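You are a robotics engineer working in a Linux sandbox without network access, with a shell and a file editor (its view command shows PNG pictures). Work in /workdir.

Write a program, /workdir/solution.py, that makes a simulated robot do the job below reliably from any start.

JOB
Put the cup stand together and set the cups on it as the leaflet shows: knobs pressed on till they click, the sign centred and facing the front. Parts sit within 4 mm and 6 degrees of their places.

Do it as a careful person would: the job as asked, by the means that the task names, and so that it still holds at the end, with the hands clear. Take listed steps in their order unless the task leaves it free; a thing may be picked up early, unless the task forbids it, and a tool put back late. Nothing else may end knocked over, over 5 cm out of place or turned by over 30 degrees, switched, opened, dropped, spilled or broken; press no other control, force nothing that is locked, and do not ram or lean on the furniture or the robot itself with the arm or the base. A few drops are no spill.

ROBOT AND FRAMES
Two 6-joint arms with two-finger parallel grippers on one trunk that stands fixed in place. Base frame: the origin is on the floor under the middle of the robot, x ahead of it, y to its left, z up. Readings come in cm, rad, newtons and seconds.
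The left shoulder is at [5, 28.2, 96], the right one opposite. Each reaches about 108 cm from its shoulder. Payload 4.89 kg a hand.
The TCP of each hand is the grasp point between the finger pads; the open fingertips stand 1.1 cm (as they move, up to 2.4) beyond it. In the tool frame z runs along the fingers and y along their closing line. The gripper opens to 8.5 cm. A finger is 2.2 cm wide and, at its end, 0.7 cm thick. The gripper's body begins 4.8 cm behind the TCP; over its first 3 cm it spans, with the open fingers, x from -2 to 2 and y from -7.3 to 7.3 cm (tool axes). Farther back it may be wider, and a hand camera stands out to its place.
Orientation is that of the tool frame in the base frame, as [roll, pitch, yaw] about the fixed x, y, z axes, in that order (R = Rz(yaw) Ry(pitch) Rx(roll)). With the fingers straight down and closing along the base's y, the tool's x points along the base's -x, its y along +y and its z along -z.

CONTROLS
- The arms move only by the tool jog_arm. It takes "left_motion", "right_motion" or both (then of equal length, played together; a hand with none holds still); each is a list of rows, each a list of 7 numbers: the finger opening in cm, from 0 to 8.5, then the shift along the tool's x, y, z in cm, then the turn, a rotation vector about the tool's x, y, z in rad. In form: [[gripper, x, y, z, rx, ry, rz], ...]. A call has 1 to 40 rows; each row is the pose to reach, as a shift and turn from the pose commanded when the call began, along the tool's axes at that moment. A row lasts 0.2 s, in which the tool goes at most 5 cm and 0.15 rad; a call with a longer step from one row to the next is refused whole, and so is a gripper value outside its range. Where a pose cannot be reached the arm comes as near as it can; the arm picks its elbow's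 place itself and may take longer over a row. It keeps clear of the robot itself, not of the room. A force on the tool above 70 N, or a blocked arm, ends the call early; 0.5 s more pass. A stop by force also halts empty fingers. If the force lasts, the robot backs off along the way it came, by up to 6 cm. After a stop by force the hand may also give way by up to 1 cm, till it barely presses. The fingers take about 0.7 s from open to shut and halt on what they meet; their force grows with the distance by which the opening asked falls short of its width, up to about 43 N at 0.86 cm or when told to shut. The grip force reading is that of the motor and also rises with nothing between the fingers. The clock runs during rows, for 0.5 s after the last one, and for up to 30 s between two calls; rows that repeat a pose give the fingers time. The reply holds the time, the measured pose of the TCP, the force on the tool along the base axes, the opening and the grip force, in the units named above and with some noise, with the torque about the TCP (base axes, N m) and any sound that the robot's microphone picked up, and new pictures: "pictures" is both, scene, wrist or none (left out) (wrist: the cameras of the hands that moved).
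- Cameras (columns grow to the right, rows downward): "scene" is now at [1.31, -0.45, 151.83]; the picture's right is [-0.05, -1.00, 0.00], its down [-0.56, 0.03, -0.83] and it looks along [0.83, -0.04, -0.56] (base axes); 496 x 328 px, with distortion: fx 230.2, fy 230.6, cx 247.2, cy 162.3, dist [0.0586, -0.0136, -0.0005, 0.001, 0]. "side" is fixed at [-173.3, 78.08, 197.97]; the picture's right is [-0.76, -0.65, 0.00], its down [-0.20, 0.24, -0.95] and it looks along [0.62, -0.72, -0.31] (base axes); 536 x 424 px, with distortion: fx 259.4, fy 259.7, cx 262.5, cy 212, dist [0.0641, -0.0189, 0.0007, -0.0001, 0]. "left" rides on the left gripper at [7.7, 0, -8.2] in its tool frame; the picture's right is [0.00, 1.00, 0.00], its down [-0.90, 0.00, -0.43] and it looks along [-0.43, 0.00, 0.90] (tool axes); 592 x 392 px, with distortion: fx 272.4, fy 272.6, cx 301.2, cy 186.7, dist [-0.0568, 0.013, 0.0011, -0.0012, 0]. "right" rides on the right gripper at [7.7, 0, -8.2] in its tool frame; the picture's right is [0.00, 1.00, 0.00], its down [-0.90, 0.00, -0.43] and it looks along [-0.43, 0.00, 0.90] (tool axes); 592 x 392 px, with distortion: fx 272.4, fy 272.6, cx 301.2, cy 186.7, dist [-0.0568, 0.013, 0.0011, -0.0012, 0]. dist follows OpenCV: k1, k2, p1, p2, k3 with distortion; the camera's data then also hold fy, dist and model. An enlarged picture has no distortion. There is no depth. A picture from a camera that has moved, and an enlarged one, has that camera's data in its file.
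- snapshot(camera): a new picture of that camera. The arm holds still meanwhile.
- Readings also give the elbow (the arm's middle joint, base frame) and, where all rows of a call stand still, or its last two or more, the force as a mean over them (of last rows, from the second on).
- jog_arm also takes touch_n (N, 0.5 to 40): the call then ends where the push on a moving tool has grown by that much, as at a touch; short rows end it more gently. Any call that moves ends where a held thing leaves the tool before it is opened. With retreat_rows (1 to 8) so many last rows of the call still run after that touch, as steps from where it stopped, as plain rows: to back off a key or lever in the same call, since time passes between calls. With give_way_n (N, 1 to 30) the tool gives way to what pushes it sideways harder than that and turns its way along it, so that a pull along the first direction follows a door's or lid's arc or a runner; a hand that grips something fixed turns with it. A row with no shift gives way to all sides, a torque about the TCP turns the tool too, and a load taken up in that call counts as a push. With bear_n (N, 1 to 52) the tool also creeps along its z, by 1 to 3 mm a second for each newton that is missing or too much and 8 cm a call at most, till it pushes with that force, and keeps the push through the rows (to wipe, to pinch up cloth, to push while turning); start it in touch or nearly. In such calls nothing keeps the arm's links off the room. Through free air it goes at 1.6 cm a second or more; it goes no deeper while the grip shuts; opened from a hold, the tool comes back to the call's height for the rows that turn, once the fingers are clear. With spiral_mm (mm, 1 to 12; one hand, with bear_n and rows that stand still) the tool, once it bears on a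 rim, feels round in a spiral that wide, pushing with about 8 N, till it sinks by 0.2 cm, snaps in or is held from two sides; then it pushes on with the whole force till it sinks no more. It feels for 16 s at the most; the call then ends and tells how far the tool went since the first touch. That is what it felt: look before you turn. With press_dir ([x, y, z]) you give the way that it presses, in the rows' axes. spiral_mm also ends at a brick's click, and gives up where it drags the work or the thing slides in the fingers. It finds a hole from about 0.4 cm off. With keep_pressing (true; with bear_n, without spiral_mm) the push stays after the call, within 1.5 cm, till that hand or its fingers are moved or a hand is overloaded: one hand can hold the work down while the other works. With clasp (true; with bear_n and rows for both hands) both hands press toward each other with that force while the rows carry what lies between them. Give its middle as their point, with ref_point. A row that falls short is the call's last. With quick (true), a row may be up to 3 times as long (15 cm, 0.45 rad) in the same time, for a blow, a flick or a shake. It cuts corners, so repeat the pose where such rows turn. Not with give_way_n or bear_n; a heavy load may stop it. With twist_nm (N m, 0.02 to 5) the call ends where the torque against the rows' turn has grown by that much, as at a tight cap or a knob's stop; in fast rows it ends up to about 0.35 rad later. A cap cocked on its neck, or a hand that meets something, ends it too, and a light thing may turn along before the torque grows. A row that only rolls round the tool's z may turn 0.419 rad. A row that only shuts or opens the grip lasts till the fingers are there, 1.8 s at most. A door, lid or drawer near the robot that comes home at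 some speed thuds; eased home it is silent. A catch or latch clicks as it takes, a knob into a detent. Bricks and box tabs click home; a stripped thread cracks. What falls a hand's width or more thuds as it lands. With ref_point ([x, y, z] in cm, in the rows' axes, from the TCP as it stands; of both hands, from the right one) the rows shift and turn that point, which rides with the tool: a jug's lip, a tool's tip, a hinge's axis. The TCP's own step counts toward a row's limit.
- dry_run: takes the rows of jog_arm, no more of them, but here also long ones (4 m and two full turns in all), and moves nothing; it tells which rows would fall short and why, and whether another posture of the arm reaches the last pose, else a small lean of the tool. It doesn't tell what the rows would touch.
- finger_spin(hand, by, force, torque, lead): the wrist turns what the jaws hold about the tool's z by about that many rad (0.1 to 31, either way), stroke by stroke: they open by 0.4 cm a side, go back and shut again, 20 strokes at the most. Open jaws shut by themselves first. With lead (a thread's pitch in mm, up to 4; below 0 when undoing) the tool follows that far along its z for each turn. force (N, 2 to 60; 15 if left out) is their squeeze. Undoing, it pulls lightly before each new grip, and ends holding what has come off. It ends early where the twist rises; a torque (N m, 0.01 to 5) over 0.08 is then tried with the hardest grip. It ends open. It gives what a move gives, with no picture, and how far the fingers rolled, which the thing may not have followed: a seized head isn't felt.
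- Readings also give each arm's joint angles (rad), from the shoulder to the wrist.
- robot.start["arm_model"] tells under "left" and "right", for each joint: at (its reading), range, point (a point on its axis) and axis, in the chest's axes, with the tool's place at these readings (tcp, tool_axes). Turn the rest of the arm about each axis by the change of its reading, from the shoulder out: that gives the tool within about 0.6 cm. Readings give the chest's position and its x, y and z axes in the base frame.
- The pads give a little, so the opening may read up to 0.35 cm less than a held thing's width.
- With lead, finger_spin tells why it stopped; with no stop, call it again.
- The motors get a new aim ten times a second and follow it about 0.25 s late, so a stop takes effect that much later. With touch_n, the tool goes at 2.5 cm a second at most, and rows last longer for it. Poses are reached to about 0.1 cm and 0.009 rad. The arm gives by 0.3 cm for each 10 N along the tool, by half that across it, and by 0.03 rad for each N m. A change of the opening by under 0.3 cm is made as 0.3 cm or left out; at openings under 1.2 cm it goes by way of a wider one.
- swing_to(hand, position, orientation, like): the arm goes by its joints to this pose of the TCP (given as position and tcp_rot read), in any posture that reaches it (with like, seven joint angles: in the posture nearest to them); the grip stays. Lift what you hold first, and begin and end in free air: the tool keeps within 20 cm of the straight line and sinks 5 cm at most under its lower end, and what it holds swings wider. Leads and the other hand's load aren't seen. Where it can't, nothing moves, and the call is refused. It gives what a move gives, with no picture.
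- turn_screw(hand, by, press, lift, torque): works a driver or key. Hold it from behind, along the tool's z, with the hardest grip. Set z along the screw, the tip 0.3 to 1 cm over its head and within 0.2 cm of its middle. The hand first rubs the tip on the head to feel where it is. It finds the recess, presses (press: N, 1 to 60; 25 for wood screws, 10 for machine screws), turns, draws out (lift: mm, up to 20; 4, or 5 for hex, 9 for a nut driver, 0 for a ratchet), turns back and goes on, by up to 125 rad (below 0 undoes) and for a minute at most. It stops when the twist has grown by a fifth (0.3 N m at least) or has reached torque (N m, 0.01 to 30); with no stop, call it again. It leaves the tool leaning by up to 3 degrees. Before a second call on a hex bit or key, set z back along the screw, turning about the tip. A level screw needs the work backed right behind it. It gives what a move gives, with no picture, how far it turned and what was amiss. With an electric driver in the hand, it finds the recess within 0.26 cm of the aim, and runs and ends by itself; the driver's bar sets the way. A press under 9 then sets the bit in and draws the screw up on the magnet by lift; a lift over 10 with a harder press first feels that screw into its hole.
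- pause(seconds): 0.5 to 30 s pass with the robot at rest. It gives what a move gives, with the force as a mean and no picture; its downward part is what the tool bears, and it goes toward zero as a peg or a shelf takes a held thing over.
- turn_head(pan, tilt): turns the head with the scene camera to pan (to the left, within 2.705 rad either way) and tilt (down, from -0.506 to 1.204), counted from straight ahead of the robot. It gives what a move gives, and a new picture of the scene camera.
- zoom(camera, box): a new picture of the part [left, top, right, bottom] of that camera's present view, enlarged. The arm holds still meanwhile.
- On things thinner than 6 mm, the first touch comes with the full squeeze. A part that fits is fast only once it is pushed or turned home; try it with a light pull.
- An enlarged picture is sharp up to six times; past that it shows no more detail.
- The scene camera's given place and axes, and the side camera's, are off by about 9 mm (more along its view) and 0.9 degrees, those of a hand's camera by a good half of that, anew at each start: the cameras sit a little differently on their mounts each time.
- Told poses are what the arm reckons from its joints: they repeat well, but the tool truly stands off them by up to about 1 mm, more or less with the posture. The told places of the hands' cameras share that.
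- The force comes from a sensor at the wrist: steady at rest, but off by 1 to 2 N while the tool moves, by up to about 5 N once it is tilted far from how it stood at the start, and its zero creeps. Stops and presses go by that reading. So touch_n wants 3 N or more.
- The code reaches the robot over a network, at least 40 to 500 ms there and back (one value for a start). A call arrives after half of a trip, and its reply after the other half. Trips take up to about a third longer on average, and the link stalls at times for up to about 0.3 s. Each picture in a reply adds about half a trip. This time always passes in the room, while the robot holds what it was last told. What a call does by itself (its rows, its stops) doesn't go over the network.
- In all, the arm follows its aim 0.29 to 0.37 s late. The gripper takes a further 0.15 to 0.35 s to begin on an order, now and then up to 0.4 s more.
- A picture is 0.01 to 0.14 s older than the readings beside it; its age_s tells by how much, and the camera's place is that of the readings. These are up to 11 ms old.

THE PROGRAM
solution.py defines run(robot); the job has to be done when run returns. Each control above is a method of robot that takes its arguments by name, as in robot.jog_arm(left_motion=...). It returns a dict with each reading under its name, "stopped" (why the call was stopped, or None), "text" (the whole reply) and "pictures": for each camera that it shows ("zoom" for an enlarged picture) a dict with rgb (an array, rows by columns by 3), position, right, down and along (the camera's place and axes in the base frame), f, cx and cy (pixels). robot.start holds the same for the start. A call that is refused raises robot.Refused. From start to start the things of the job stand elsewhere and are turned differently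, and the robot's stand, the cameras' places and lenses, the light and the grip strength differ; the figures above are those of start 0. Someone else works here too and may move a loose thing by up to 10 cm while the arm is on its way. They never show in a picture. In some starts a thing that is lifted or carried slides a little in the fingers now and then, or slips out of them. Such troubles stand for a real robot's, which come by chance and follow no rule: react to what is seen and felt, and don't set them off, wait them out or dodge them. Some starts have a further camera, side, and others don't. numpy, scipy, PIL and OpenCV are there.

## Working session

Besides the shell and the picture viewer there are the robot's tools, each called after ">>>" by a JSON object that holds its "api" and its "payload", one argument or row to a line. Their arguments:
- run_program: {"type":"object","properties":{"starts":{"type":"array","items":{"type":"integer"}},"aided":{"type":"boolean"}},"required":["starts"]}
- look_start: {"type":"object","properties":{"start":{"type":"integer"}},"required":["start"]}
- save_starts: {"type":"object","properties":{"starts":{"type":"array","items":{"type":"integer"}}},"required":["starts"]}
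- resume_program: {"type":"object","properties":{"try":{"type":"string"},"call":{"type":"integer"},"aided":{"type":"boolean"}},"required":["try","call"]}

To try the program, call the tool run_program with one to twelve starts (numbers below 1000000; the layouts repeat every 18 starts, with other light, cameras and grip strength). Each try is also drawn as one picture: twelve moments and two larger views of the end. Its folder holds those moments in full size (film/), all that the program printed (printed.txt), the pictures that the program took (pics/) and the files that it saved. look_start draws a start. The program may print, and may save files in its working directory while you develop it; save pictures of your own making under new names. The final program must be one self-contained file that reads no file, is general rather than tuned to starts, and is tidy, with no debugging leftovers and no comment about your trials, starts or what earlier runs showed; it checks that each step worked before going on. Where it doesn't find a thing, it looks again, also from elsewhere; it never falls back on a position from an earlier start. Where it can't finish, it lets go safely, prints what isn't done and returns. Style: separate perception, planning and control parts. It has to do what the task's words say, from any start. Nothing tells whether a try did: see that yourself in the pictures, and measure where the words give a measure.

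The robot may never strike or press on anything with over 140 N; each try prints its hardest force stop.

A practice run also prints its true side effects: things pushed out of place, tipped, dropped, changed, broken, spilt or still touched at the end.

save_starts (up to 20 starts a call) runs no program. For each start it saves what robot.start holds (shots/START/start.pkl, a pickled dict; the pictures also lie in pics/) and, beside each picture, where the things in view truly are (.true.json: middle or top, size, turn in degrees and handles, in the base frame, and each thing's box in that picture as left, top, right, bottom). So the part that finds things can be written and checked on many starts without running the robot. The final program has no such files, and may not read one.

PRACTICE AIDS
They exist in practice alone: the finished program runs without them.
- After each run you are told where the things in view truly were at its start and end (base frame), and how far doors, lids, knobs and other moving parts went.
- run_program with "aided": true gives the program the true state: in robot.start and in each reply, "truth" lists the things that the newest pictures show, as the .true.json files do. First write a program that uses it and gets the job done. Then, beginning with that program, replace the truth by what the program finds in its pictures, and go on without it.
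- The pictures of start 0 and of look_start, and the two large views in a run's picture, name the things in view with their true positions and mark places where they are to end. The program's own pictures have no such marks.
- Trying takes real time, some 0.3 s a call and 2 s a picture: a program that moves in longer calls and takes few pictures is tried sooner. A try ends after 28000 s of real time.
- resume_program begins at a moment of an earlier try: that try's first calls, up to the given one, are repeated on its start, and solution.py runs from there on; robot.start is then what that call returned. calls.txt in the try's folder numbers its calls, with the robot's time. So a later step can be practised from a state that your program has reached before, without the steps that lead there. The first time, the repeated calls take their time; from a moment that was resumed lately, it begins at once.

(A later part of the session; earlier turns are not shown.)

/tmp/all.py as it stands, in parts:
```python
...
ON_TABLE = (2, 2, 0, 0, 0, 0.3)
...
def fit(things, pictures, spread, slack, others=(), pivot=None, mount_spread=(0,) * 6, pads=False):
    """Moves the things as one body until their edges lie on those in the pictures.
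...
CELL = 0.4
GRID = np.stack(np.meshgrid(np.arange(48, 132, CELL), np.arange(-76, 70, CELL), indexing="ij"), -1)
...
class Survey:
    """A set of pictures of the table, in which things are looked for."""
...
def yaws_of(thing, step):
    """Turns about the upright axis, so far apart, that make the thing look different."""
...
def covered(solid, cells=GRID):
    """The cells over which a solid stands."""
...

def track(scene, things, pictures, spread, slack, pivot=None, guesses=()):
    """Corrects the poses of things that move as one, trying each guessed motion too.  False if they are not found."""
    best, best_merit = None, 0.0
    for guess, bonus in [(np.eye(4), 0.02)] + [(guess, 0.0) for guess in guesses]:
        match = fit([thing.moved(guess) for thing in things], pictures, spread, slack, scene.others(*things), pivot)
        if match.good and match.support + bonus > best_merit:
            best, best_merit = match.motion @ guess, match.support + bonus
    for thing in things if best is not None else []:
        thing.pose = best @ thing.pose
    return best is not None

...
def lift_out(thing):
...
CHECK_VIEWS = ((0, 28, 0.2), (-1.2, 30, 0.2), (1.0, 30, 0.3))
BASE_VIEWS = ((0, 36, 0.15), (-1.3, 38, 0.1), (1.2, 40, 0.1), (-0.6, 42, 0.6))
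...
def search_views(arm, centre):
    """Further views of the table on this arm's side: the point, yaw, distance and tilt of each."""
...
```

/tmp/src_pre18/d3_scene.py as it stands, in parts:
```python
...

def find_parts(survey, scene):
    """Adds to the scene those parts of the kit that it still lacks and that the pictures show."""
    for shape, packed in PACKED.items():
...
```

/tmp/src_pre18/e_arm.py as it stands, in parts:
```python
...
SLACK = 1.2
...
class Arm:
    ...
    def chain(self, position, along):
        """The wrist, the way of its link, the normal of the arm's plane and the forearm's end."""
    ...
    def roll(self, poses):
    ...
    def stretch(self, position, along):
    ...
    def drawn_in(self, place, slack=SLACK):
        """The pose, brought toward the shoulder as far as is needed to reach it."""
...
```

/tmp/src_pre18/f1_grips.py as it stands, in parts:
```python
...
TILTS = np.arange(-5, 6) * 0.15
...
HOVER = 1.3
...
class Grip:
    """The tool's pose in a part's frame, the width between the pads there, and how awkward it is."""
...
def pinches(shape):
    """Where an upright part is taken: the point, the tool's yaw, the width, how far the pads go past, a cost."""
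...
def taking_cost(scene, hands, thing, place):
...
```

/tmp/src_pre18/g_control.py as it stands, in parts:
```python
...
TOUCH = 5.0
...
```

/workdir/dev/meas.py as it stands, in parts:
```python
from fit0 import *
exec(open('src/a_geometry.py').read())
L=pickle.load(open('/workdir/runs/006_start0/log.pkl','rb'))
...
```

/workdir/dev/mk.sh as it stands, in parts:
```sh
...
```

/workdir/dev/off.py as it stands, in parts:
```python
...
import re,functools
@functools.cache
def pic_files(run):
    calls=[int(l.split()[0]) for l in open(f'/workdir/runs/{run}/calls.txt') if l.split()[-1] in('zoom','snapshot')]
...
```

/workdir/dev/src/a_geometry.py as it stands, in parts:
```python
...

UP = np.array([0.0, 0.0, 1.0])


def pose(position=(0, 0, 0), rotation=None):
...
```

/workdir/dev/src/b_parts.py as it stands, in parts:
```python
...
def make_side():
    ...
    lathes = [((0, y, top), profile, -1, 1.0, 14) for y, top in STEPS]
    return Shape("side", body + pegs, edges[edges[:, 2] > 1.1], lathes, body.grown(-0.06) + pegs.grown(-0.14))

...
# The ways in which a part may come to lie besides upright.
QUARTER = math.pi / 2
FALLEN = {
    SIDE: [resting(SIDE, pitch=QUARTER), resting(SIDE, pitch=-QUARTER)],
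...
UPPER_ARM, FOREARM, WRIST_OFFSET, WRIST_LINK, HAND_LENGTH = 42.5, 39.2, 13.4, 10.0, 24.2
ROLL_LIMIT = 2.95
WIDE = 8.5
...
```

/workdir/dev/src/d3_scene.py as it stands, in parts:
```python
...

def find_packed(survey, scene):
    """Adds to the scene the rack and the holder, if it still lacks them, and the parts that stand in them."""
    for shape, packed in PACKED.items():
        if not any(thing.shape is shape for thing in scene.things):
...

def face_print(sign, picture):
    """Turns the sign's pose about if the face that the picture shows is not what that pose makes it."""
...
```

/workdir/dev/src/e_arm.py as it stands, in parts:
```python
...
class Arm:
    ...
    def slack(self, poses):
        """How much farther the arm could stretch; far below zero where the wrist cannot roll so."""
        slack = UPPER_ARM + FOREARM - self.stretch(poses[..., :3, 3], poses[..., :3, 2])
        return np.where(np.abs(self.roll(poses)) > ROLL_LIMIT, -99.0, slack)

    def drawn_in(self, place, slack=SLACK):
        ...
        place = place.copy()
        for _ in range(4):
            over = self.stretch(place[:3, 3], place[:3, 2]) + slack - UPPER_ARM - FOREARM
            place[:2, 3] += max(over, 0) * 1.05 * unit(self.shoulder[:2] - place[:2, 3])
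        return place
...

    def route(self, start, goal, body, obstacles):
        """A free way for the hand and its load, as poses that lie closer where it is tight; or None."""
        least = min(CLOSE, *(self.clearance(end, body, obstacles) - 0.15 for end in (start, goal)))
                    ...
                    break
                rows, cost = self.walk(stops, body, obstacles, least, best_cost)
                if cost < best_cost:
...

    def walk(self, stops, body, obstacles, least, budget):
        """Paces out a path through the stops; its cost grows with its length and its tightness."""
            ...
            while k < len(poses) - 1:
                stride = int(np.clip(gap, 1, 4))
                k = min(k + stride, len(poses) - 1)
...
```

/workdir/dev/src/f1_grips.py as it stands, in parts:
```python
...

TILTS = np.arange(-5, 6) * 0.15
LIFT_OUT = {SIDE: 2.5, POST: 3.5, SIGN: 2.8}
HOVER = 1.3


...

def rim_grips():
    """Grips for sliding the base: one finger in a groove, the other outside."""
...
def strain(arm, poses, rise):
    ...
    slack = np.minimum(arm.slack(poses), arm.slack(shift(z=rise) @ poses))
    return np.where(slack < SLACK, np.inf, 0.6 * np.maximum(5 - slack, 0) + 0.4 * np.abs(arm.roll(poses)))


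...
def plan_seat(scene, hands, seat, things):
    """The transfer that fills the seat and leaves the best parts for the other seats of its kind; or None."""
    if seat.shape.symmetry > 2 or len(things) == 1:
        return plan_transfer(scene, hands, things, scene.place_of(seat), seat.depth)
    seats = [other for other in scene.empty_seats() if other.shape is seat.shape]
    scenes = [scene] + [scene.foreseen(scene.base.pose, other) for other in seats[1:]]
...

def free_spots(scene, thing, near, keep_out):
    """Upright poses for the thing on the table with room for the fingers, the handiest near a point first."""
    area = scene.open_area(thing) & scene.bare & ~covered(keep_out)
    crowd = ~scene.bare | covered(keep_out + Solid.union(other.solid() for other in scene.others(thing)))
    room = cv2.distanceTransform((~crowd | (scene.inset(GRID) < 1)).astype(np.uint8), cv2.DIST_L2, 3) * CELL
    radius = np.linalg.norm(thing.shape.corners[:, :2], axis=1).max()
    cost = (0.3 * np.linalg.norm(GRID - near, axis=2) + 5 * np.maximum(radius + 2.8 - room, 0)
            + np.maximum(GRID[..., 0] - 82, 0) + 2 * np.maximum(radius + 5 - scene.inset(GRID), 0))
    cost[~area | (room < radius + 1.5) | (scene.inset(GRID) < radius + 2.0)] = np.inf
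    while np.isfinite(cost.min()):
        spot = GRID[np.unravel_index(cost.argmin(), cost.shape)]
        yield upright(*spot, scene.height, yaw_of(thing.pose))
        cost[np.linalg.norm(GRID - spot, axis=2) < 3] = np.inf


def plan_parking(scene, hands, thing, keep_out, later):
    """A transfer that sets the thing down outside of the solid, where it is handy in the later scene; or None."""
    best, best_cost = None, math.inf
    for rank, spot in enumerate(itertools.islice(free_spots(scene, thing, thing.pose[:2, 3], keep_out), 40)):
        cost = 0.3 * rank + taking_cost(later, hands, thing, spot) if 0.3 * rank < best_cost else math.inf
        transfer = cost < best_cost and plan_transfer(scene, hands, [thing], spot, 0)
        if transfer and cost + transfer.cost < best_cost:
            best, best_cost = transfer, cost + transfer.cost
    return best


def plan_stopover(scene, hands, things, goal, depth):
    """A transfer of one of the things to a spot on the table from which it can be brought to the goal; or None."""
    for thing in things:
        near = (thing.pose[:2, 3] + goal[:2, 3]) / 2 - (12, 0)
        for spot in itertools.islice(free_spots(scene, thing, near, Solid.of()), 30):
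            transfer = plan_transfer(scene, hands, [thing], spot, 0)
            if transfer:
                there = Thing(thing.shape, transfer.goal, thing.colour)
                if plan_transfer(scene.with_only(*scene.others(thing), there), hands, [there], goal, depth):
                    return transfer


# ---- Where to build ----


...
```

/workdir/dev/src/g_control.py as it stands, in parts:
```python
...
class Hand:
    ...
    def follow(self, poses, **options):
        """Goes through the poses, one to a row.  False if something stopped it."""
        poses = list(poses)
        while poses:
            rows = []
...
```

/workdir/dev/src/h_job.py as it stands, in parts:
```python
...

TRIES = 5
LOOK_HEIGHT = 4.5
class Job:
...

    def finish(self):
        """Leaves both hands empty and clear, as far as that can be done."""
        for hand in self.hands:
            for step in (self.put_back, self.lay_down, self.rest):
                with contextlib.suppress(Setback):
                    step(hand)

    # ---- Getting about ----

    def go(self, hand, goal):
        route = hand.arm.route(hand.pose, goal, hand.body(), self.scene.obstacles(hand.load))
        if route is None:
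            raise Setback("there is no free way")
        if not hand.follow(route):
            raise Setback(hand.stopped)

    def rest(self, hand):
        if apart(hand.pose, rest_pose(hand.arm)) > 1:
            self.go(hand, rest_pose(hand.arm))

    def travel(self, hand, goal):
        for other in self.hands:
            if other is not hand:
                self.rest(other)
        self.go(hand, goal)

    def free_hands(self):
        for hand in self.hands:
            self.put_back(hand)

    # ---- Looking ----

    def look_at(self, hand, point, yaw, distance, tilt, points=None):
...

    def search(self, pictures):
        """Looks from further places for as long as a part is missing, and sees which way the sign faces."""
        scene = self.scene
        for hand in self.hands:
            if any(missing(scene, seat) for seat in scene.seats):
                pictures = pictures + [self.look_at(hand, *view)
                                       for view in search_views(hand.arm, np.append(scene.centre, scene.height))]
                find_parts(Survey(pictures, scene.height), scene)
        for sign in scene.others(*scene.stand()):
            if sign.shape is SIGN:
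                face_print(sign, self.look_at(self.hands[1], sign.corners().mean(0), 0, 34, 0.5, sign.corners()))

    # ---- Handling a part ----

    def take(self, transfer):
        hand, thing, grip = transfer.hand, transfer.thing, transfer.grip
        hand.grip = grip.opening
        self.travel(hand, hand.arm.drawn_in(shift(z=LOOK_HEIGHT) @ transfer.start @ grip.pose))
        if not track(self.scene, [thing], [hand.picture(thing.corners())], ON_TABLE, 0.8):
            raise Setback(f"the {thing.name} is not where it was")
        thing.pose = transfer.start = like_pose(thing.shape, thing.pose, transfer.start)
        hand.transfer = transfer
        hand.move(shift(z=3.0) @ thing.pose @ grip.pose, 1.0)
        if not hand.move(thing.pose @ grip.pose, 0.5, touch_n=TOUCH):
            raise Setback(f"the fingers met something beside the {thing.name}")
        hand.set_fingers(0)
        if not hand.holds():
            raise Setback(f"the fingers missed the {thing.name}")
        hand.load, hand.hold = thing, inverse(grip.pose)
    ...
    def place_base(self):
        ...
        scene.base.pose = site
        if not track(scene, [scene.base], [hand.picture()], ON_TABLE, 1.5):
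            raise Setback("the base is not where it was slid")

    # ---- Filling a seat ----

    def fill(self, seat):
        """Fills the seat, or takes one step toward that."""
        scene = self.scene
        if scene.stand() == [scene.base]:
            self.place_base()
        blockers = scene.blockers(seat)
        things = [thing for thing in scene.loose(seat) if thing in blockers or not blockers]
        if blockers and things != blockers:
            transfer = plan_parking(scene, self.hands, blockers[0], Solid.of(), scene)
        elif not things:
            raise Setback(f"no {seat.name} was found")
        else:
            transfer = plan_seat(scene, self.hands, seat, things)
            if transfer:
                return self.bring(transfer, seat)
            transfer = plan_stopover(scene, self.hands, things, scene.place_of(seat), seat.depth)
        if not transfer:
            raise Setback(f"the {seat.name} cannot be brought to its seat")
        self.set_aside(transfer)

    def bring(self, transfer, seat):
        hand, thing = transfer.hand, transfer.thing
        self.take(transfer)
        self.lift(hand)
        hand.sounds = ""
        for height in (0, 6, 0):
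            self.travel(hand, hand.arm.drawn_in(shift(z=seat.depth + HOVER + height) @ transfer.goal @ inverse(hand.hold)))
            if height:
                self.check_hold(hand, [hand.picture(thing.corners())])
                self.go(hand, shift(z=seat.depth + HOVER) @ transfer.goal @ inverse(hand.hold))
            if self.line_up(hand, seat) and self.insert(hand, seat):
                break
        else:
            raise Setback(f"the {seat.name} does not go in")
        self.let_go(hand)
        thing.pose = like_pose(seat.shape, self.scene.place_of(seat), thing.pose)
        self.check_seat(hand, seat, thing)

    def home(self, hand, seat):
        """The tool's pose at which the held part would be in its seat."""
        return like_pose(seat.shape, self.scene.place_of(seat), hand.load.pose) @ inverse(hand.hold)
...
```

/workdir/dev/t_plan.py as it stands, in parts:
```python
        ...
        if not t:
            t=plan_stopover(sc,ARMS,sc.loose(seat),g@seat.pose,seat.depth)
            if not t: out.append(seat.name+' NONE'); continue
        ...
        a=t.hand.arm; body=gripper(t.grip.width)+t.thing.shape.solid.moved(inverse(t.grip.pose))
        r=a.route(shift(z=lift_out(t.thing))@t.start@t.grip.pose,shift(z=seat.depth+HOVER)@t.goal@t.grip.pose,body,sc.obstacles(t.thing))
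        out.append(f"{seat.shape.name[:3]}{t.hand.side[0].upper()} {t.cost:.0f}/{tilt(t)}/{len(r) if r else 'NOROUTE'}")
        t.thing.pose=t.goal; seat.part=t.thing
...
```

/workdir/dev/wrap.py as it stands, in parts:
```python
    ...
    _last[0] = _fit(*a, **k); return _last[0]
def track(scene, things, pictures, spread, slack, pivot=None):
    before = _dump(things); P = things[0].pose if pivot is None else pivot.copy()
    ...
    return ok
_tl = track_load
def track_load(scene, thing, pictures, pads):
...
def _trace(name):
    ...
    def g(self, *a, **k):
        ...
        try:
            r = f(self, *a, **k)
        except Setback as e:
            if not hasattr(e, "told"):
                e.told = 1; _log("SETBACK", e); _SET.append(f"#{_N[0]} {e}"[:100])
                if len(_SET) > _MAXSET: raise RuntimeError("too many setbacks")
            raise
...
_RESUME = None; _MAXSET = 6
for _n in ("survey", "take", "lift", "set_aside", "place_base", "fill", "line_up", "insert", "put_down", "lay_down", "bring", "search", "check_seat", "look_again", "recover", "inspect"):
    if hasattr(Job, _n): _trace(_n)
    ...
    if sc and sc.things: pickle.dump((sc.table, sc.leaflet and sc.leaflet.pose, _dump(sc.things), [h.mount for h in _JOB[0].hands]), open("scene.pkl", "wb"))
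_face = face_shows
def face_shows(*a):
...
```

View /tmp/s.png

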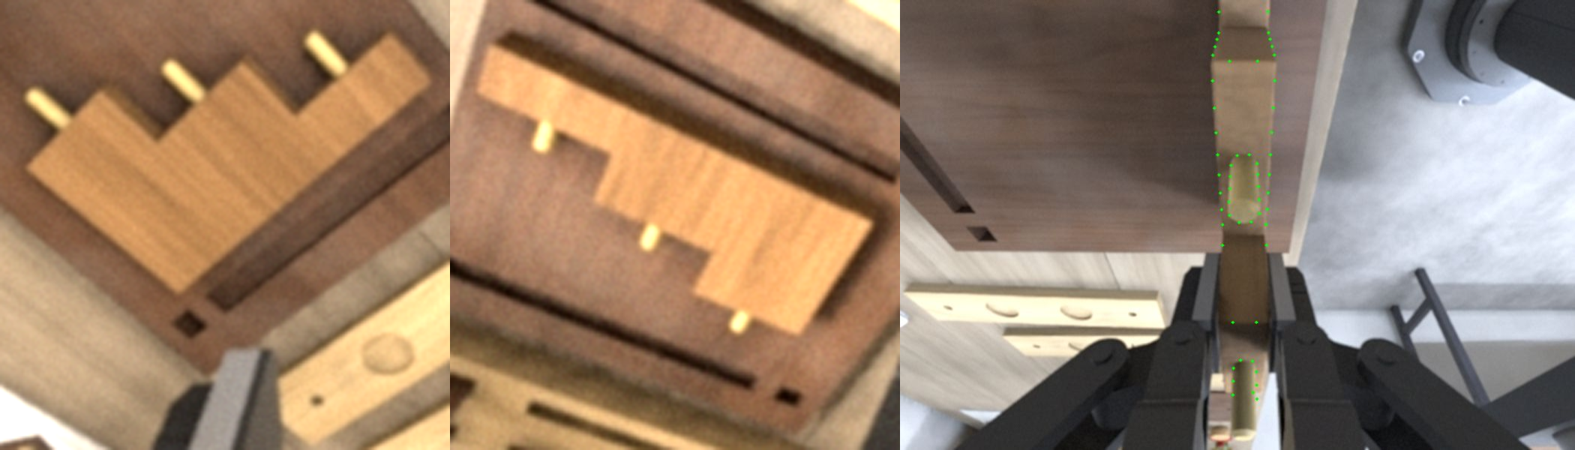

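```bash
cd /workdir/dev && cat > /tmp/e2.py <<'EOF'
exec(open('/workdir/dev/sub.py').read())
sub('src/b_parts.py',('edges[edges[:, 2] > 1.1]','edges'),('QUARTER = math.pi / 2\n',''))
sub('src/a_geometry.py',('UP = np.array([0.0, 0.0, 1.0])\n','UP = np.array([0.0, 0.0, 1.0])\nQUARTER = math.pi / 2\n'))
sub('src/e_arm.py',
('''        """How much farther the arm could stretch; far below zero where the wrist cannot roll so."""
        slack = UPPER_ARM + FOREARM - self.stretch(poses[..., :3, 3], poses[..., :3, 2])
        return np.where(np.abs(self.roll(poses)) > ROLL_LIMIT, -99.0, slack)
''','''        """How much farther the arm could stretch; far below zero where the wrist cannot turn so."""
        _, _, normal, end = self.chain(poses[..., :3, 3], poses[..., :3, 2])
        awry = (np.abs(self.roll(poses)) > ROLL_LIMIT) | (np.abs((normal * poses[..., :3, 2]).sum(-1)) > SIDEWAYS_LIMIT)
        return np.where(awry, -99.0, UPPER_ARM + FOREARM - np.linalg.norm(end - self.shoulder, axis=-1))
'''),
('def route(self, start, goal, body, obstacles):','def route(self, start, goal, body, obstacles, pace):'),
('self.walk(stops, body, obstacles, least, best_cost)','self.walk(stops, body, obstacles, pace, least, best_cost)'),
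('def walk(self, stops, body, obstacles, least, budget):','def walk(self, stops, body, obstacles, pace, least, budget):'),
('np.clip(gap, 1, 4)','np.clip(gap, 1, pace)'),
('as poses that lie closer where it is tight; or None.','as poses a pace apart and closer where it is tight; or None.'))
sub('src/b_parts.py',('ROLL_LIMIT = 2.95','ROLL_LIMIT, SIDEWAYS_LIMIT = 2.95, 0.87'))
between('src/f1_grips.py','@functools.cache\ndef grips','def rim_grips','''def fallen_pinches(shape):
    """Where a part that lies on its side is taken: the points in its own frame and the width there."""
    return {
        SIDE: [((0, 6, 9.0), 6.0), ((0, 6, 8.2), 6.0)],
        KNOB: [((0, 0, 1.75), 1.8), ((0, 0, 0.25), 1.8)],
        POST: [((0, 0, z), 1.6) for z in (10, 13, 15.5)],
        SIGN: [((x, 0, 2.75), 5.5) for x in (0, -3, 3)],
        CUP: [((0, 0, 2.9), 5.0), ((0, 0, 1.7), 4.6)],
    }.get(shape, [])


@functools.cache
def grips(shape):
    """All ways to hold the part, the best first."""
    options = [(np.eye(4), *pinch, tilt) for pinch in pinches(shape) for tilt in TILTS]
    options += [(rest, apply(rest, point), yaw, width, 1.1, 6.0, tilt) for rest in FALLEN[shape] if rest[2, 2] > -0.9
                for point, width in fallen_pinches(shape) for yaw in (0, math.pi) for tilt in FALLEN_TILTS]
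    found = []
    for rest, (x, y, z), yaw, width, past, cost, tilt in options:
        z = max(z, TIP_CLEARANCE + past * math.cos(tilt) + 1.1 * abs(math.sin(tilt)))
        place = inverse(rest) @ hand_pose((x, y, z), yaw, tilt) @ shift(z=past - fingertip(width))
        if gripper(width + 0.8).moved(place).gap(shape.solid) > 0.25:
            found.append(Grip(place, width, width + 1.7, cost + 4 * abs(tilt - 0.02) + 6 * tilt ** 2))
    return sorted(found, key=lambda grip: grip.cost)


''')
sub('src/f1_grips.py',
('TILTS = np.arange(-5, 6) * 0.15\n','TILTS = np.arange(-5, 6) * 0.15\nFALLEN_TILTS = (0, 0.3, -0.3, 0.6, 0.8, 0.95, -0.6)\nTIP_CLEARANCE = 0.25\n'),
('''    return np.where(slack < SLACK, np.inf, 0.6 * np.maximum(5 - slack, 0) + 0.4 * np.abs(arm.roll(poses)))
''','''    tilt = np.arccos(np.clip(-poses[..., 2, 2], -1, 1))
    cost = 0.6 * np.maximum(5 - slack, 0) + 0.4 * np.abs(arm.roll(poses)) + 20 * np.maximum(tilt - 0.8, 0)
    return np.where((slack < SLACK) | (tilt > 1.65) | (np.abs(poses[..., 2, 1]) > 0.4) & (tilt < 1.4), np.inf, cost)
'''),
('''    if seat.shape.symmetry > 2 or len(things) == 1:
        return plan_transfer(scene, hands, things, scene.place_of(seat), seat.depth)
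''','''    if seat.shape.symmetry > 2:
        things = [thing for thing in things if lean_of(thing.pose) < 0.4]
    if seat.shape.symmetry > 2 or len(things) == 1:
        return plan_transfer(scene, hands, things, scene.place_of(seat), seat.depth)
'''))
between('src/f1_grips.py','def free_spots(','# ---- Where to build','''def free_spots(scene, thing, near, keep_out):
    """Spots on the table with room for the thing and the fingers, the handiest near a point first."""
    area = scene.open_area(thing) & scene.bare & ~covered(keep_out)
    crowd = ~scene.bare | covered(keep_out + Solid.union(other.solid() for other in scene.others(thing)))
    room = cv2.distanceTransform((~crowd | (scene.inset(GRID) < 1)).astype(np.uint8), cv2.DIST_L2, 3) * CELL
    radius = min(np.linalg.norm(thing.shape.corners[:, :2], axis=1).max(), 4.5)
    cost = (0.3 * np.linalg.norm(GRID - near, axis=2) + 5 * np.maximum(radius + 2.8 - room, 0)
            + np.maximum(GRID[..., 0] - 82, 0) + 2 * np.maximum(radius + 5 - scene.inset(GRID), 0))
    cost[~area | (room < radius + 1.5) | (scene.inset(GRID) < radius + 2.0)] = np.inf
    while np.isfinite(cost.min()):
        spot = GRID[np.unravel_index(cost.argmin(), cost.shape)]
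        yield np.append(spot, scene.height)
        cost[np.linalg.norm(GRID - spot, axis=2) < 3] = np.inf


def resting_poses(scene, thing, spot):
    """The poses in which the thing has room at the spot: upright where it stands so by itself, else lying."""
    rests = [resting(thing.shape)] * (thing.shape not in (POST, SIGN))
    if not rests or lean_of(thing.pose) > 0.4:
        rests += [rest for rest in FALLEN[thing.shape] if rest[2, 2] > -0.9]
    others = Solid.union(other.solid() for other in scene.others(thing) if other.corners()[:, 2].max() > spot[2] + 0.3)
    for rest in rests:
        for yaw in yaws_of(Thing(thing.shape, rest), math.pi / 6):
            there = Thing(thing.shape, upright(*spot, yaw) @ rest, thing.colour)
            if (there.solid().gap(others) > 1.0 and scene.inset(there.corners()).min() > 1.0
                    and scene.bare[covered(there.solid())].all()):
                yield there


def plan_parking(scene, hands, thing, keep_out, later):
    """A transfer that sets the thing down outside of the solid, where it is handy in the later scene; or None."""
    best, best_cost = None, math.inf
    for rank, spot in enumerate(itertools.islice(free_spots(scene, thing, thing.pose[:2, 3], keep_out), 40)):
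        for there in resting_poses(scene, thing, spot):
            cost = 0.3 * rank + 10 * lean_of(there.pose)
            cost += taking_cost(later, hands, thing, there.pose) if cost < best_cost else math.inf
            transfer = cost < best_cost and plan_transfer(scene, hands, [thing], there.pose, 0)
            if transfer and cost + transfer.cost < best_cost:
                best, best_cost = transfer, cost + transfer.cost
    return best


def plan_stopover(scene, hands, thing, seat):
    """A transfer of the thing to a spot from which it can go to the seat, or at least lies better; or None."""
    near = (thing.pose[:2, 3] + scene.place_of(seat)[:2, 3]) / 2 - (12, 0)
    spots = itertools.islice(free_spots(scene, thing, near, Solid.of()), 30)
    best, best_cost = None, math.inf
    for rank, spot in enumerate(itertools.chain([apply(scene.base.pose, (0, 0, 2))] * (thing.shape is SIDE), spots)):
        for there in resting_poses(scene, thing, spot) if rank < best_cost - 15 or not best else []:
            transfer = plan_transfer(scene, hands, [thing], there.pose, 0)
            if transfer and rank + transfer.cost < best_cost:
                there.pose = transfer.goal
                then = scene.with_only(*scene.others(thing), there)
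                onward = plan_seat(then, hands, seat, [there])
                if not onward and seat.shape.symmetry > 2 and lean_of(thing.pose) > 1 and lean_of(there.pose) > 1:
                    onward = plan_transfer(then, hands, [there], upright(*spot), 0)
                    rank += 40
                if onward and rank + transfer.cost + onward.cost < best_cost:
                    best, best_cost = transfer, rank + transfer.cost + onward.cost
    return best


''')
sub('src/f1_grips.py',('''                onward = plan_seat(then, hands, seat, [there])
                if not onward and seat.shape.symmetry > 2 and lean_of(thing.pose) > 1 and lean_of(there.pose) > 1:
                    onward = plan_transfer(then, hands, [there], upright(*spot), 0)
                    rank += 40
                if onward and rank + transfer.cost + onward.cost < best_cost:
                    best, best_cost = transfer, rank + transfer.cost + onward.cost
''','''                if thing.shape.symmetry > 2 and lean_of(there.pose) > 1:
                    onward, detour = plan_transfer(then, hands, [there], upright(*spot), 0), 15
                else:
                    onward, detour = plan_seat(then, hands, seat, [there]), 0
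                if onward and rank + transfer.cost + onward.cost + detour < best_cost:
                    best, best_cost = transfer, rank + transfer.cost + onward.cost + detour
'''),
('''        for there in resting_poses(scene, thing, spot) if rank < best_cost - 15 or not best else []:
''','''        if best and rank > 5:
            break
        for there in resting_poses(scene, thing, spot):
'''),
('''a spot from which it can go to the seat, or at least lies better; or None."""''','''a spot from which it can go to the seat, or at least be stood up; or None."""'''))

sub('src/g_control.py',
('''        poses = list(poses)
        while poses:''','''        poses = list(poses) + [poses[-1]] * (not options)
        while poses:'''))
between('src/h_job.py','TRIES = 5','    def finish(','''TRIES = 8
LOOK_HEIGHT = 4.5
LOW = 17.0


class Job:
    def __init__(self, robot):
        self.hands = [Hand(robot, side) for side in ("left", "right")]
        self.scene = Scene(0.0)

    def do(self):
        """Fills the first empty seat, again and again.  After a setback it frees the hands and looks anew."""
        tries, trouble = collections.Counter(), None
        while True:
            seat = next(iter(self.scene.empty_seats()), None)
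            tries[seat] += 1
            if tries[seat] > TRIES:
                raise trouble or Setback("the work does not get on")
            try:
                if not self.scene.things:
                    self.survey()
                elif trouble or not seat:
                    self.free_hands()
                    self.look_again()
                seat, trouble = next(iter(self.scene.empty_seats()), None), None
                if not seat:
                    return
                self.fill(seat)
            except Setback as setback:
                trouble = setback

''')
between('src/h_job.py','    def finish(','    def rest(','''    def finish(self):
        """Leaves both hands empty and clear, as far as that can be done."""
        self.free_hands()
        for hand in self.hands:
            with contextlib.suppress(Setback):
                self.rest(hand)

    # ---- Getting about ----

    def go(self, hand, goal):
        """Takes a free way to the goal, and feels its way on the last stretch down among the things."""
        body = hand.body()
        route = hand.arm.route(hand.pose, goal, body, self.scene.obstacles(hand.load), 2 if hand.load else 4)
        if route is None:
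            raise Setback("there is no free way")
        route, descent = [hand.pose] + route, []
        while (len(route) > 1 and route[-1][2, 3] < route[-2][2, 3] - 0.3
               and body.moved(route[-1]).corners()[:, 2].min() < self.scene.height + LOW):
            descent.insert(0, route.pop())
        if route[1:] and not hand.follow(route[1:]) or descent and not hand.follow(descent, touch_n=2.5 * TOUCH):
            raise Setback(hand.stopped)
        if norm(hand.pose[:3, 3] - goal[:3, 3]) > 1:
            raise Setback("the arm fell short")

''')
between('src/h_job.py','    def free_hands(','    # ---- Looking','''    def free_hands(self):
        for hand, step in itertools.product(self.hands, (self.put_back, self.lay_down)):
            with contextlib.suppress(Setback):
                step(hand)

''')
between('src/h_job.py','    def search(','    # ---- Handling','''    def search(self, pictures):
        """Looks, from more and more places, for the parts that are missing, and sees which way the sign faces."""
        scene = self.scene
        for hand in (None, *self.hands):
            if hand and any(missing(scene, seat) for seat in scene.seats):
                views = search_views(hand.arm, np.append(scene.centre, scene.height))
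                pictures = pictures + [self.look_at(hand, *view) for view in views]
            for seat in scene.seats:
                if missing(scene, seat) and seat is next(s for s in scene.seats if s.name == seat.name):
                    self.find_strays(Survey(pictures, scene.height), seat)
        for sign in scene.others(*scene.stand()):
            if sign.shape is SIGN:
                face_print(sign, self.look_at(self.hands[1], sign.middle(), 0, 34, 0.5, sign.corners()))

    def find_strays(self, survey, seat):
        """Takes a close look at each place where the pictures may show a missing part for the seat."""
        scene = self.scene
        find_packed(survey, scene)
        for thing in stray_sightings(survey, scene, seat)[:missing(scene, seat) + 2] if missing(scene, seat) else []:
            hand = min(self.hands, key=lambda hand: norm(hand.arm.shoulder - thing.middle()))
            around = thing.solid().grown(3.0).corners()
            pictures = [self.look_at(hand, thing.middle(), *view, around) for view in CHECK_VIEWS]
            if identify(scene, thing, pictures):
                scene.things.append(thing)
            if not missing(scene, seat):
                break

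''')
sub('src/h_job.py',
('''        find_parts(survey, scene)
        scene.bare''','''        find_packed(survey, scene)
        find_laid_out(survey, scene)
        scene.bare'''),
('''        if not track(self.scene, [thing], [hand.picture(thing.corners())], ON_TABLE, 0.8):
            raise Setback(f"the {thing.name} is not where it was")
''','''        if not track(self.scene, [thing], [hand.picture(thing.corners())], ON_TABLE, 0.8):
            if thing.shape in (SHELF, KNOB, CUP):
                self.scene.forget(thing)
            raise Setback(f"the {thing.name} is not where it was")
'''),
('''        if not track(self.scene, [thing], [hand.picture(thing.corners())], ON_TABLE, 0.8):
            raise Setback(f"the {thing.name} is not where it was put")
''','''        if not track(self.scene, [thing], [hand.picture(thing.corners())], ON_TABLE, 0.8):
            self.scene.forget(thing)
            raise Setback(f"the {thing.name} is not where it was put")
'''),
('''        if not track(scene, [scene.base], [hand.picture()], ON_TABLE, 1.5):
            raise Setback("the base is not where it was slid")
''','''        pictures = [self.look_at(hand, site[:3, 3], *view) for view in BASE_VIEWS[:2]]
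        if not relocate(scene, [scene.base], Survey(pictures, scene.height)):
            raise Setback("the base is not where it was slid")
'''))
between('src/h_job.py','    def fill(',None,'''    def fill(self, seat):
        """Fills the seat, or takes one step toward that.  What lies loose on the stand is dealt with first."""
        scene = self.scene
        if missing(scene, seat):
            raise Setback(f"a {seat.name} was not found")
        riders = scene.riders()
        if not riders and scene.stand() == [scene.base]:
            self.place_base()
        things = [thing for thing in scene.loose(seat) if thing in riders or not riders]
        transfer = things and plan_seat(scene, self.hands, seat, things)
        if transfer:
            return self.bring(transfer, seat)
        detours = [plan_stopover(scene, self.hands, thing, seat) for thing in things]
        detours += [plan_parking(scene, self.hands, thing, Solid.of(), scene) for thing in riders if not things]
        if not any(detours):
            raise Setback(f"the {seat.name} cannot be brought to its seat")
        self.set_aside(min(filter(None, detours), key=lambda transfer: transfer.cost))

    def bring(self, transfer, seat):
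        hand, thing = transfer.hand, transfer.thing
        self.take(transfer)
        self.lift(hand)
        above = shift(z=seat.depth + HOVER) @ transfer.goal
        self.travel(hand, above @ inverse(hand.hold))
        for attempt in range(4):
            seen = self.line_up(hand, seat)
            if not seen:
                self.look_from_higher(hand, seat)
            if self.insert(hand, seat):
                break
        else:
            raise Setback(f"the {seat.name} does not go in")
        self.let_go(hand)
        thing.pose = like_pose(seat.shape, self.scene.place_of(seat), thing.pose)
        if not (seat.shape is KNOB and hand.sounds or self.sits_well(hand, seat, thing)):
            raise Setback(f"the {seat.name} is not seen to sit well")
        seat.part = thing

    def aim(self, hand, seat, height=0.0):
        """The tool's pose at which the held part would be so high over its seat."""
        place = self.scene.place_of(seat) @ shift(*seat.bias, height)
        return like_pose(seat.shape, place, hand.load.pose) @ inverse(hand.hold)

    def measure(self, hand, seat, spread=SETTLED, slack=0.4):
        """Sees in one picture how the part lies in the fingers and where the stand is.  False if it does not tell."""
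        scene, place = self.scene, self.scene.place_of(seat)
        around = np.vstack([hand.load.corners(), Solid.of(((-4, 4), (-4, 4), (-2, 0))).moved(place).corners()])
        pictures = [hand.picture(around)]
        return self.check_hold(hand, pictures) and track(scene, scene.stand(), pictures, spread, slack, place)

    def line_up(self, hand, seat):
        """Brings the held part to just above its seat.  False if the pictures are of no help in that."""
        for _ in range(3):
            if not self.measure(hand, seat):
                return False
            goal = self.aim(hand, seat, seat.depth + HOVER)
            off, angle = misfit(hand.load, goal @ hand.hold)
            hand.move(goal, 0.3)
            if off < 0.3 and angle < 0.04:
                break
        return True

    def look_from_higher(self, hand, seat):
        self.go(hand, hand.arm.drawn_in(self.aim(hand, seat, seat.depth + HOVER + 6)))
        if not self.measure(hand, seat, ON_TABLE, 0.8):
            raise Setback(f"the {seat.name} and its seat cannot be made out")
        self.go(hand, self.aim(hand, seat, seat.depth + HOVER))

    def insert(self, hand, seat):
        """Lowers the part into its seat and presses it home.  False, with the part lifted again, if it does not go in."""
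        def proud():
            return hand.pose[2, 3] - home[2, 3]

        home, hand.sounds = self.aim(hand, seat), ""
        hand.move(shift(z=seat.depth + 0.4) @ home, 0.4, touch_n=2 * TOUCH)
        touched = not hand.move(shift(z=-0.7) @ home, 0.15, touch_n=TOUCH)
        if not touched or not hand.holds():
            raise Setback(f"the {seat.name} found no seat")
        if proud() > max(seat.depth - 0.25, 0.4):
            hand.press(10, spiral_mm=3)
        if seat.shape is KNOB:
            for force in (20, 35, 52):
                if not hand.sounds and (force == 20 or proud() < seat.depth / 2):
                    hand.press(force, 1.4)
        elif proud() > 0.15:
            hand.press(12, 1.0)
        done = proud() < max(seat.depth / 2, 0.3)
        if seat.shape is not KNOB and self.check_hold(hand, [hand.picture(hand.load.corners())]):
            done = not has_caught(seat, self.scene.place_of(seat), hand.load) and done
        if not done:
            hand.rise(seat.depth + HOVER - proud(), 0.4)
        return done

    def sits_well(self, hand, seat, thing):
        """Looks at the part, from one place after another, until it is seen to sit well."""
        scene, pictures = self.scene, []
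        points = np.vstack([thing.corners(), Solid.of(((-7, 7), (-7, 7), (0, 0))).moved(thing.pose).corners()])
        for view in CHECK_VIEWS:
            pictures.append(self.look_at(hand, points.mean(0), *view, points))
            if seat.shape in (POST, SIGN) and len(pictures) < 2 or not track(scene, scene.stand(), pictures, ON_TABLE, 1.0):
                continue
            place = thing.pose = like_pose(seat.shape, scene.place_of(seat), thing.pose)
            if track(scene, [thing], pictures, IN_SEAT, 0.5) and is_seated(seat, place, thing):
                thing.pose = thing.pose if seat.shape in (POST, SIGN) else place
                return True
        has_caught(seat, scene.place_of(seat), thing)
        return False


def run(robot):
    job = Job(robot)
    try:
        job.do()
    except Setback as setback:
        print(f"Stopped, because {setback}.")
    job.finish()
    undone = collections.Counter(seat.name for seat in job.scene.empty_seats())
    if undone:
        print("Not in place:", ", ".join(f"{count} x {name}" for name, count in undone.items()))
''')
sub('src/d3_scene.py',('def face_print(','''def is_seated(seat, place, thing):
    off, angle = misfit(thing, place)
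    return off < 0.3 and angle < 0.07 and lean_of(inverse(place) @ thing.pose) < seat.lean


def has_caught(seat, place, thing):
    """Whether the part leans as if one edge were on the seat's rim.  If so, the next aim is put toward the other."""
    lean = (inverse(place) @ thing.pose)[:2, 2]
    if norm(lean) > seat.lean:
        seat.bias += 0.12 * unit(lean)
    return norm(lean) > seat.lean


def face_print('''))
sub('src/h_job.py',('''        for attempt in range(4):
            seen = self.line_up(hand, seat)
            if not seen:
''','''        for _ in range(4):
            if not self.line_up(hand, seat):
'''))
EOF
python /tmp/e2.py && cat > /tmp/c6.py <<'EOF'
exec(open('/workdir/dev/off.py').read())
import re
for run in RUNS16:
    L=open(f'/workdir/runs/{run}/dev.log').read().split('CHECK_SEAT ')
    for blk in L[1:]:
        m=re.match(r'(\w+) cup \[(.*?)\]',blk)
        if not m: continue
        blk=blk.split('FILL')[0].split('LOOK_AGAIN')[0]
        calls=sorted({int(c) for c in re.findall(r'f\d+_base #(\d+)',blk)})
        sc,hands=state_before(run,calls[0]); pos=np.array(m.group(2).split(),float)
        seat=min(sc.seats,key=lambda s:norm(s.pose[:3,3]-pos)); cup=sc.loose(seat)[0]
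        out=[]
        pics=[]
        for c in calls:
            pics.append(pic_at(run,c)); cup.pose=sc.place_of(seat)
            track(sc,sc.stand(),pics,ON_TABLE,1.0); place=sc.place_of(seat)
            cup.pose=place.copy(); mm=fit([cup],pics,(.05,.05,.02,.003,.003,0),.5,sc.others(cup)); s0=mm.support
            piv=shift(*cup.middle())
            ok=track(sc,[cup],pics,IN_SEAT,.5); m2=fit([cup],pics,(.01,)*3+(.001,)*3,.1,sc.others(cup))
            out.append(f"{s0:.2f}>{m2.support:.2f} {six(inverse(place)@cup.pose)[:5].round(2)}")
        print(run[-3:],m.group(1)[0],calls[0],' | '.join(out))
EOF
python /tmp/c6.py
```

```text
114 r 379 0.00>0.00 [0. 0. 0. 0. 0.]Traceback (most recent call last):
  File "/tmp/c6.py", line 11, in <module>
    seat=min(sc.seats,key=lambda s:norm(s.pose[:3,3]-pos)); cup=sc.loose(seat)[0]
                                                                ~~~~~~~~~~~~~~^^^
IndexError: list index out of range
```

```bash
cd /workdir/dev && sed -i 's/state_before(run,calls\[0\]);/state_before(run,calls[0]-3);/; s/cup=sc.loose(seat)\[0\]/cup=Thing(CUP,np.eye(4))/' /tmp/c6.py && python /tmp/c6.py
```

```text
114 r 379 0.98>0.98 [-0.    0.05  0.1  -0.73 -0.14]
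114 r 396 0.97>0.98 [ 0.02 -0.08  0.1  -0.78 -0.19]
114 w 414 1.00>1.00 [-0.    0.02  0.21 -0.63  0.01]
114 w 429 1.00>1.00 [-0.02 -0.04  0.23 -0.66 -0.08] | 1.00>0.98 [-0.03  0.06  0.07 -0.01 -0.09]
114 g 446 1.00>1.00 [-0.08 -0.03  0.13 -0.27  0.04]
114 g 461 1.00>1.00 [-0.02 -0.02  0.11 -0.09 -0.  ]
115 r 387 0.97>0.97 [ 0.11 -0.03  0.1  -0.67  0.08]
115 r 402 0.97>0.97 [ 0.11  0.04  0.08 -0.42  0.34]
115 w 419 1.00>1.00 [ 0.05  0.02  0.22 -0.56  0.16] | 0.98>0.99 [ 0.07  0.09  0.12 -0.21 -0.45]
115 w 437 0.64>1.00 [-0.08 -0.22  0.37 -6.84  3.5 ]
115 g 452 0.95>0.95 [ 0.11 -0.05  0.18 -0.24  0.28]
115 g 467 0.97>0.97 [-0.   -0.07  0.13 -0.18 -0.08]
118 r 414 0.98>0.98 [ 0.04 -0.04  0.11 -0.69  0.07]
118 r 429 0.97>0.98 [ 0.1  -0.07  0.09 -0.74  0.36]
118 w 445 1.00>1.00 [-0.    0.02  0.19 -0.57  0.2 ]
118 w 460 1.00>1.00 [ 0.01 -0.13  0.18 -0.64  0.16]
118 g 475 0.97>0.95 [ 0.09 -0.03  0.17 -0.31  0.21] | 0.96>0.95 [ 0.11  0.02  0.11  0.04 -0.13]
118 g 492 0.95>0.97 [ 0.06 -0.02  0.11  0.    0.74]
119 r 384 0.98>0.97 [ 0.15 -0.04  0.16 -0.61 -0.04]
119 r 399 0.98>0.97 [ 0.09 -0.04  0.15 -0.61  0.15]
119 w 416 0.69>1.00 [-0.02 -0.52  0.49 -9.17  0.28] | 0.59>0.98 [-0.04 -0.47  0.42 -8.93  0.31]
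119 w 433 1.00>1.00 [ 0.04 -0.18  0.29 -0.86  0.32] | 0.89>0.99 [ 0.08 -0.09  0.19 -0.46 -0.24]
119 g 452 0.98>1.00 [ 0.04  0.03  0.16 -0.34  0.24]
119 g 467 0.96>0.97 [ 0.01 -0.08  0.14 -0.26  0.23]
121 r 377 0.98>0.98 [-0.03 -0.07  0.13 -0.02  0.43]
121 r 392 0.97>0.98 [-0.05 -0.03  0.13  0.26  0.34]
121 w 407 1.00>1.00 [ 0.04 -0.08  0.14  0.06  0.58]
121 w 423 1.00>1.00 [-0.12 -0.15  0.13  0.06  0.49] | 1.00>1.00 [-0.08 -0.14  0.05  0.11  0.29]
121 g 440 1.00>1.00 [0.09 0.02 0.12 0.39 0.12]
121 g 455 0.95>0.93 [-0.06  0.06  0.09  0.16  0.2 ]
122 r 377 0.95>0.95 [ 0.02  0.04  0.04 -0.17 -0.09]
122 r 392 0.95>0.95 [ 0.06 -0.02  0.1  -0.48  0.17]
122 w 410 1.00>1.00 [-0.03 -0.09  0.27 -0.61  0.2 ] | 0.94>0.99 [ 0.02  0.    0.16 -0.02 -0.67]
122 w 430 1.00>1.00 [-0.06  0.01  0.21 -0.66  0.14]
122 g 446 0.98>0.98 [-0.13 -0.01  0.11 -0.28  0.53]
122 g 464 0.93>0.97 [-0.16  0.    0.14 -0.14  0.55]
124 r 411 0.97>0.97 [ 0.12  0.04  0.09 -0.64  0.19]
124 r 426 0.98>0.97 [ 0.09 -0.1   0.1  -0.37  0.31]
124 w 445 0.95>1.00 [-0.12 -0.18  0.3  -0.78  0.11] | 0.87>0.98 [-0.07 -0.1   0.21 -0.49 -0.34]
124 w 490 1.00>1.00 [ 0.05 -0.16  0.27 -0.88  0.2 ] | 0.96>0.96 [ 0.07 -0.08  0.16 -0.5  -0.24]
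124 g 507 0.95>0.95 [ 0.   -0.02  0.17 -0.3   0.29]
124 g 522 0.95>0.93 [ 0.04 -0.03  0.1  -0.24 -0.12]
```

```bash
cd /workdir/dev && cat > /tmp/e3.py <<'EOF'
exec(open('/workdir/dev/sub.py').read())
between('wrap.py','def track(scene','_tl = track_load','''def track(scene, things, pictures, spread, slack, pivot=None, guesses=()):
    before = things[0].pose.copy(); P = before if pivot is None else pivot.copy()
    ok = _track(scene, things, pictures, spread, slack, pivot, guesses); m = _last[0]; _N[1] += 1
    if guesses and ok: m = _fit(things, pictures, (.01,) * 3 + (.001,) * 3, .1, scene.others(*things))
    name = f"f{_N[1]:03d}_{things[0].shape.name.replace(' ', '')}"
    _log(f"  {name} #{_N[0]} sup {m.support:.2f}/{m.weakest:.2f} n {m.seen:.0f} d", _six(inverse(P) @ (things[0].pose @ inverse(before) if ok else m.motion) @ P), "OK" if ok else "BAD")
    shown = things if ok else [t.moved(m.motion) for t in things]
    Image.fromarray(_overlay(pictures[-1], shown, scene.others(*things))).save(name + ".jpg", quality=80)
    return ok
''')
sub('wrap.py',
('"check_seat", "look_again", "recover", "inspect")','"sits_well", "look_again", "find_strays", "look_from_higher")'),
('''        try:
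            r = f(self, *a, **k)
''','''        if name == "insert": home = self.aim(*a); place = self.scene.place_of(a[1]); hold = a[0].hold.copy(); n0 = _N[0]
        try:
            r = f(self, *a, **k)
            if name == "insert": _log("  SEATED", a[1].shape.name, a[0].side, r, _N[0] - n0, (a[0].pose[:3, 3] - home[:3, 3]) @ place[:3, :3], "toolx", (home[:3, 0] @ place[:3, :3]), "bias", a[1].bias)
            if name == "insert" and not r: _SET.append(f"#{_N[0]} retry {a[1].name}")
'''),
('if len(_SET) > _MAXSET','if len([s for s in _SET if "retry" not in s]) > _MAXSET'),
('''_face = face_shows''','''_ident = identify
def identify(scene, thing, pictures):
    a = _six(thing.pose); r = _ident(scene, thing, pictures); _log("  identify", thing.name, a, "->", _six(thing.pose), r); return r
_face = face_shows'''))
sub('t_plan.py',('plan_stopover(sc,ARMS,sc.loose(seat),g@seat.pose,seat.depth)','min(filter(None,[plan_stopover(sc,ARMS,x,seat) for x in sc.loose(seat)]),key=lambda t:t.cost,default=None)'),('sc.obstacles(t.thing))\n        out','sc.obstacles(t.thing),2)\n        out'))
EOF
python /tmp/e3.py; cat > t_fallen.py <<'EOF'
exec(open('/workdir/dev/off.py').read())
rng=np.random.default_rng(int(sys.argv[2]) if len(sys.argv)>2 else 0)
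shape=NAMES[sys.argv[1]]; print(len(grips(shape)),'grips')
for run in RUNS16:
  for f in sorted(glob.glob(f'/workdir/runs/{run}/state_*.pkl'),key=lambda f:int(f.split('_')[-1][:-4])):
    sc,_=load_state(f); seat=next(iter(sc.empty_seats()),None)
    if seat and seat.shape is shape and (shape is not SIDE or sc.stand()!=[sc.base]): break
  for trial in range(3):
    sc,_=load_state(f); seat=sc.empty_seats()[0]
    if shape is SIDE and trial<2:
        s=sc.seats[0]; sc.forget(s.part); seat=s
    th=sc.loose(seat)[0]; a=th.pose[:2,3].copy(); b=sc.place_of(seat)[:2,3]
    for k in range(500):
        xy=a+rng.random()*(b-a)+rng.normal(0,4+k/50,2); lvl=2 if norm(xy-sc.base.pose[:2,3])<6 else 0
        ri=rng.integers(len(FALLEN[shape])); th.pose=upright(*xy,sc.height+lvl,rng.random()*7)@FALLEN[shape][ri]
        if th.solid().gap(Solid.union(o.solid() for o in sc.others(th)))>-0.01 and sc.inset(th.corners()).min()>0 and xy[0]<92: break
    out=[]; t0=time.time(); p0=th.middle().round(); y0=round(math.degrees(math.atan2(th.pose[1,2],th.pose[0,2])))
    for step in range(4):
        t=plan_seat(sc,ARMS,seat,[th]); kind='SEAT'
        if not t: t=plan_stopover(sc,ARMS,th,seat); kind='stop'
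        if not t: out.append('NONE'); break
        body=gripper(t.grip.width)+shape.solid.moved(inverse(t.grip.pose)); d=seat.depth if kind=='SEAT' else 0
        r=t.hand.arm.route(shift(z=lift_out(th))@t.start@t.grip.pose,shift(z=d+HOVER)@t.goal@t.grip.pose,body,sc.obstacles(th),2)
        tl=lambda P:round(math.acos(-(P@t.grip.pose)[2,2]),2)
        out.append(f"{kind} {t.hand.side[0]} c{t.cost:.0f} {tl(t.start)}>{tl(t.goal)} lean{lean_of(t.goal):.1f} {len(r) if r else 'NOROUTE'}")
        th.pose=t.goal
        if kind=='SEAT': break
    print(run[-3:],ri,p0,y0,' | '.join(out),round(time.time()-t0),'s',flush=True)
EOF
(timeout 550 python t_plan.py > /tmp/o1.txt 2>&1 &) ; timeout 500 python t_fallen.py side; cat /tmp/o1.txt | cut -c1-250
```

```text
110 grips
114 0 [77. -3. 76.] -34 stop l c7 0.0>0.0 lean1.6 53 | SEAT l c14 0.8>0.77 lean0.0 54 25 s
114 1 [73. -5. 76.] 37 stop r c18 0.3>1.27 lean0.0 32 | SEAT l c0 0.0>0.0 lean0.0 22 25 s
114 0 [77. -9. 76.] 137 SEAT r c14 0.8>0.77 lean0.0 56 1 s
115 0 [81. -7. 76.] -30 stop r c8 0.0>0.0 lean1.6 47 | SEAT l c14 0.8>0.77 lean0.0 52 21 s
115 1 [81. -8. 76.] 132 SEAT r c14 0.8>0.77 lean0.0 37 0 s
115 0 [ 79. -14.  76.] 134 SEAT l c14 0.8>0.77 lean0.0 61 1 s
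118 1 [79. -9. 76.] 174 SEAT r c14 0.8>0.77 lean0.0 52 1 s
118 0 [ 81. -11.  76.] 172 SEAT l c14 0.8>0.77 lean0.0 53 1 s
118 0 [84. -7. 76.] -72 stop r c17 0.6>0.97 lean0.0 60 | SEAT r c1 0.0>0.0 lean0.0 37 15 s
119 0 [82.  1. 76.] 40 SEAT l c16 0.6>0.97 lean0.0 54 0 s
119 0 [79.  3. 76.] 146 SEAT l c14 0.8>0.77 lean0.0 53 0 s
119 0 [81. -5. 76.] 114 SEAT l c15 0.6>0.97 lean0.0 63 1 s
121 0 [80. -7. 76.] -71 SEAT r c15 0.6>0.97 lean0.0 50 1 s
121 0 [80. -3. 76.] 72 SEAT l c15 0.6>0.97 lean0.0 43 1 s
121 0 [82. -2. 76.] 164 stop r c6 0.0>0.0 lean1.6 19 | SEAT r c14 0.8>0.77 lean0.0 62 11 s
122 1 [80.  5. 76.] -59 stop r c15 0.6>0.97 lean0.0 41 | SEAT l c1 0.0>0.0 lean0.0 30 20 s
122 0 [81.  3. 76.] 33 SEAT l c16 0.6>0.97 lean0.0 55 0 s
122 0 [80. -2. 76.] 179 SEAT l c14 0.8>0.77 lean0.0 51 1 s
124 0 [81. -9. 76.] -12 stop r c7 0.0>0.0 lean1.6 44 | SEAT l c14 0.8>0.77 lean0.0 57 19 s
124 1 [82. -7. 76.] -145 SEAT r c14 0.8>0.77 lean0.0 55 0 s
124 1 [ 76. -13.  76.] -50 stop r c20 0.3>1.27 lean0.0 57 | SEAT r c1 0.0>0.0 lean0.0 58 12 s
```

```bash
cd /workdir/dev && sleep 100; cat /tmp/o1.txt | cut -c1-260; ./mk.sh
```

```text
2245 solution.py
```

```bash
cd /workdir/dev && sleep 60; ps aux | grep t_plan | head -3; cat /tmp/o1.txt | cut -c1-260
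```

```text
agent     5626  0.0  0.0   7696  3172 ?        S    22:43   0:00 timeout 550 python t_plan.py
agent     5786  0.0  0.0   4320  2624 ?        S    22:48   0:00 grep t_plan
```

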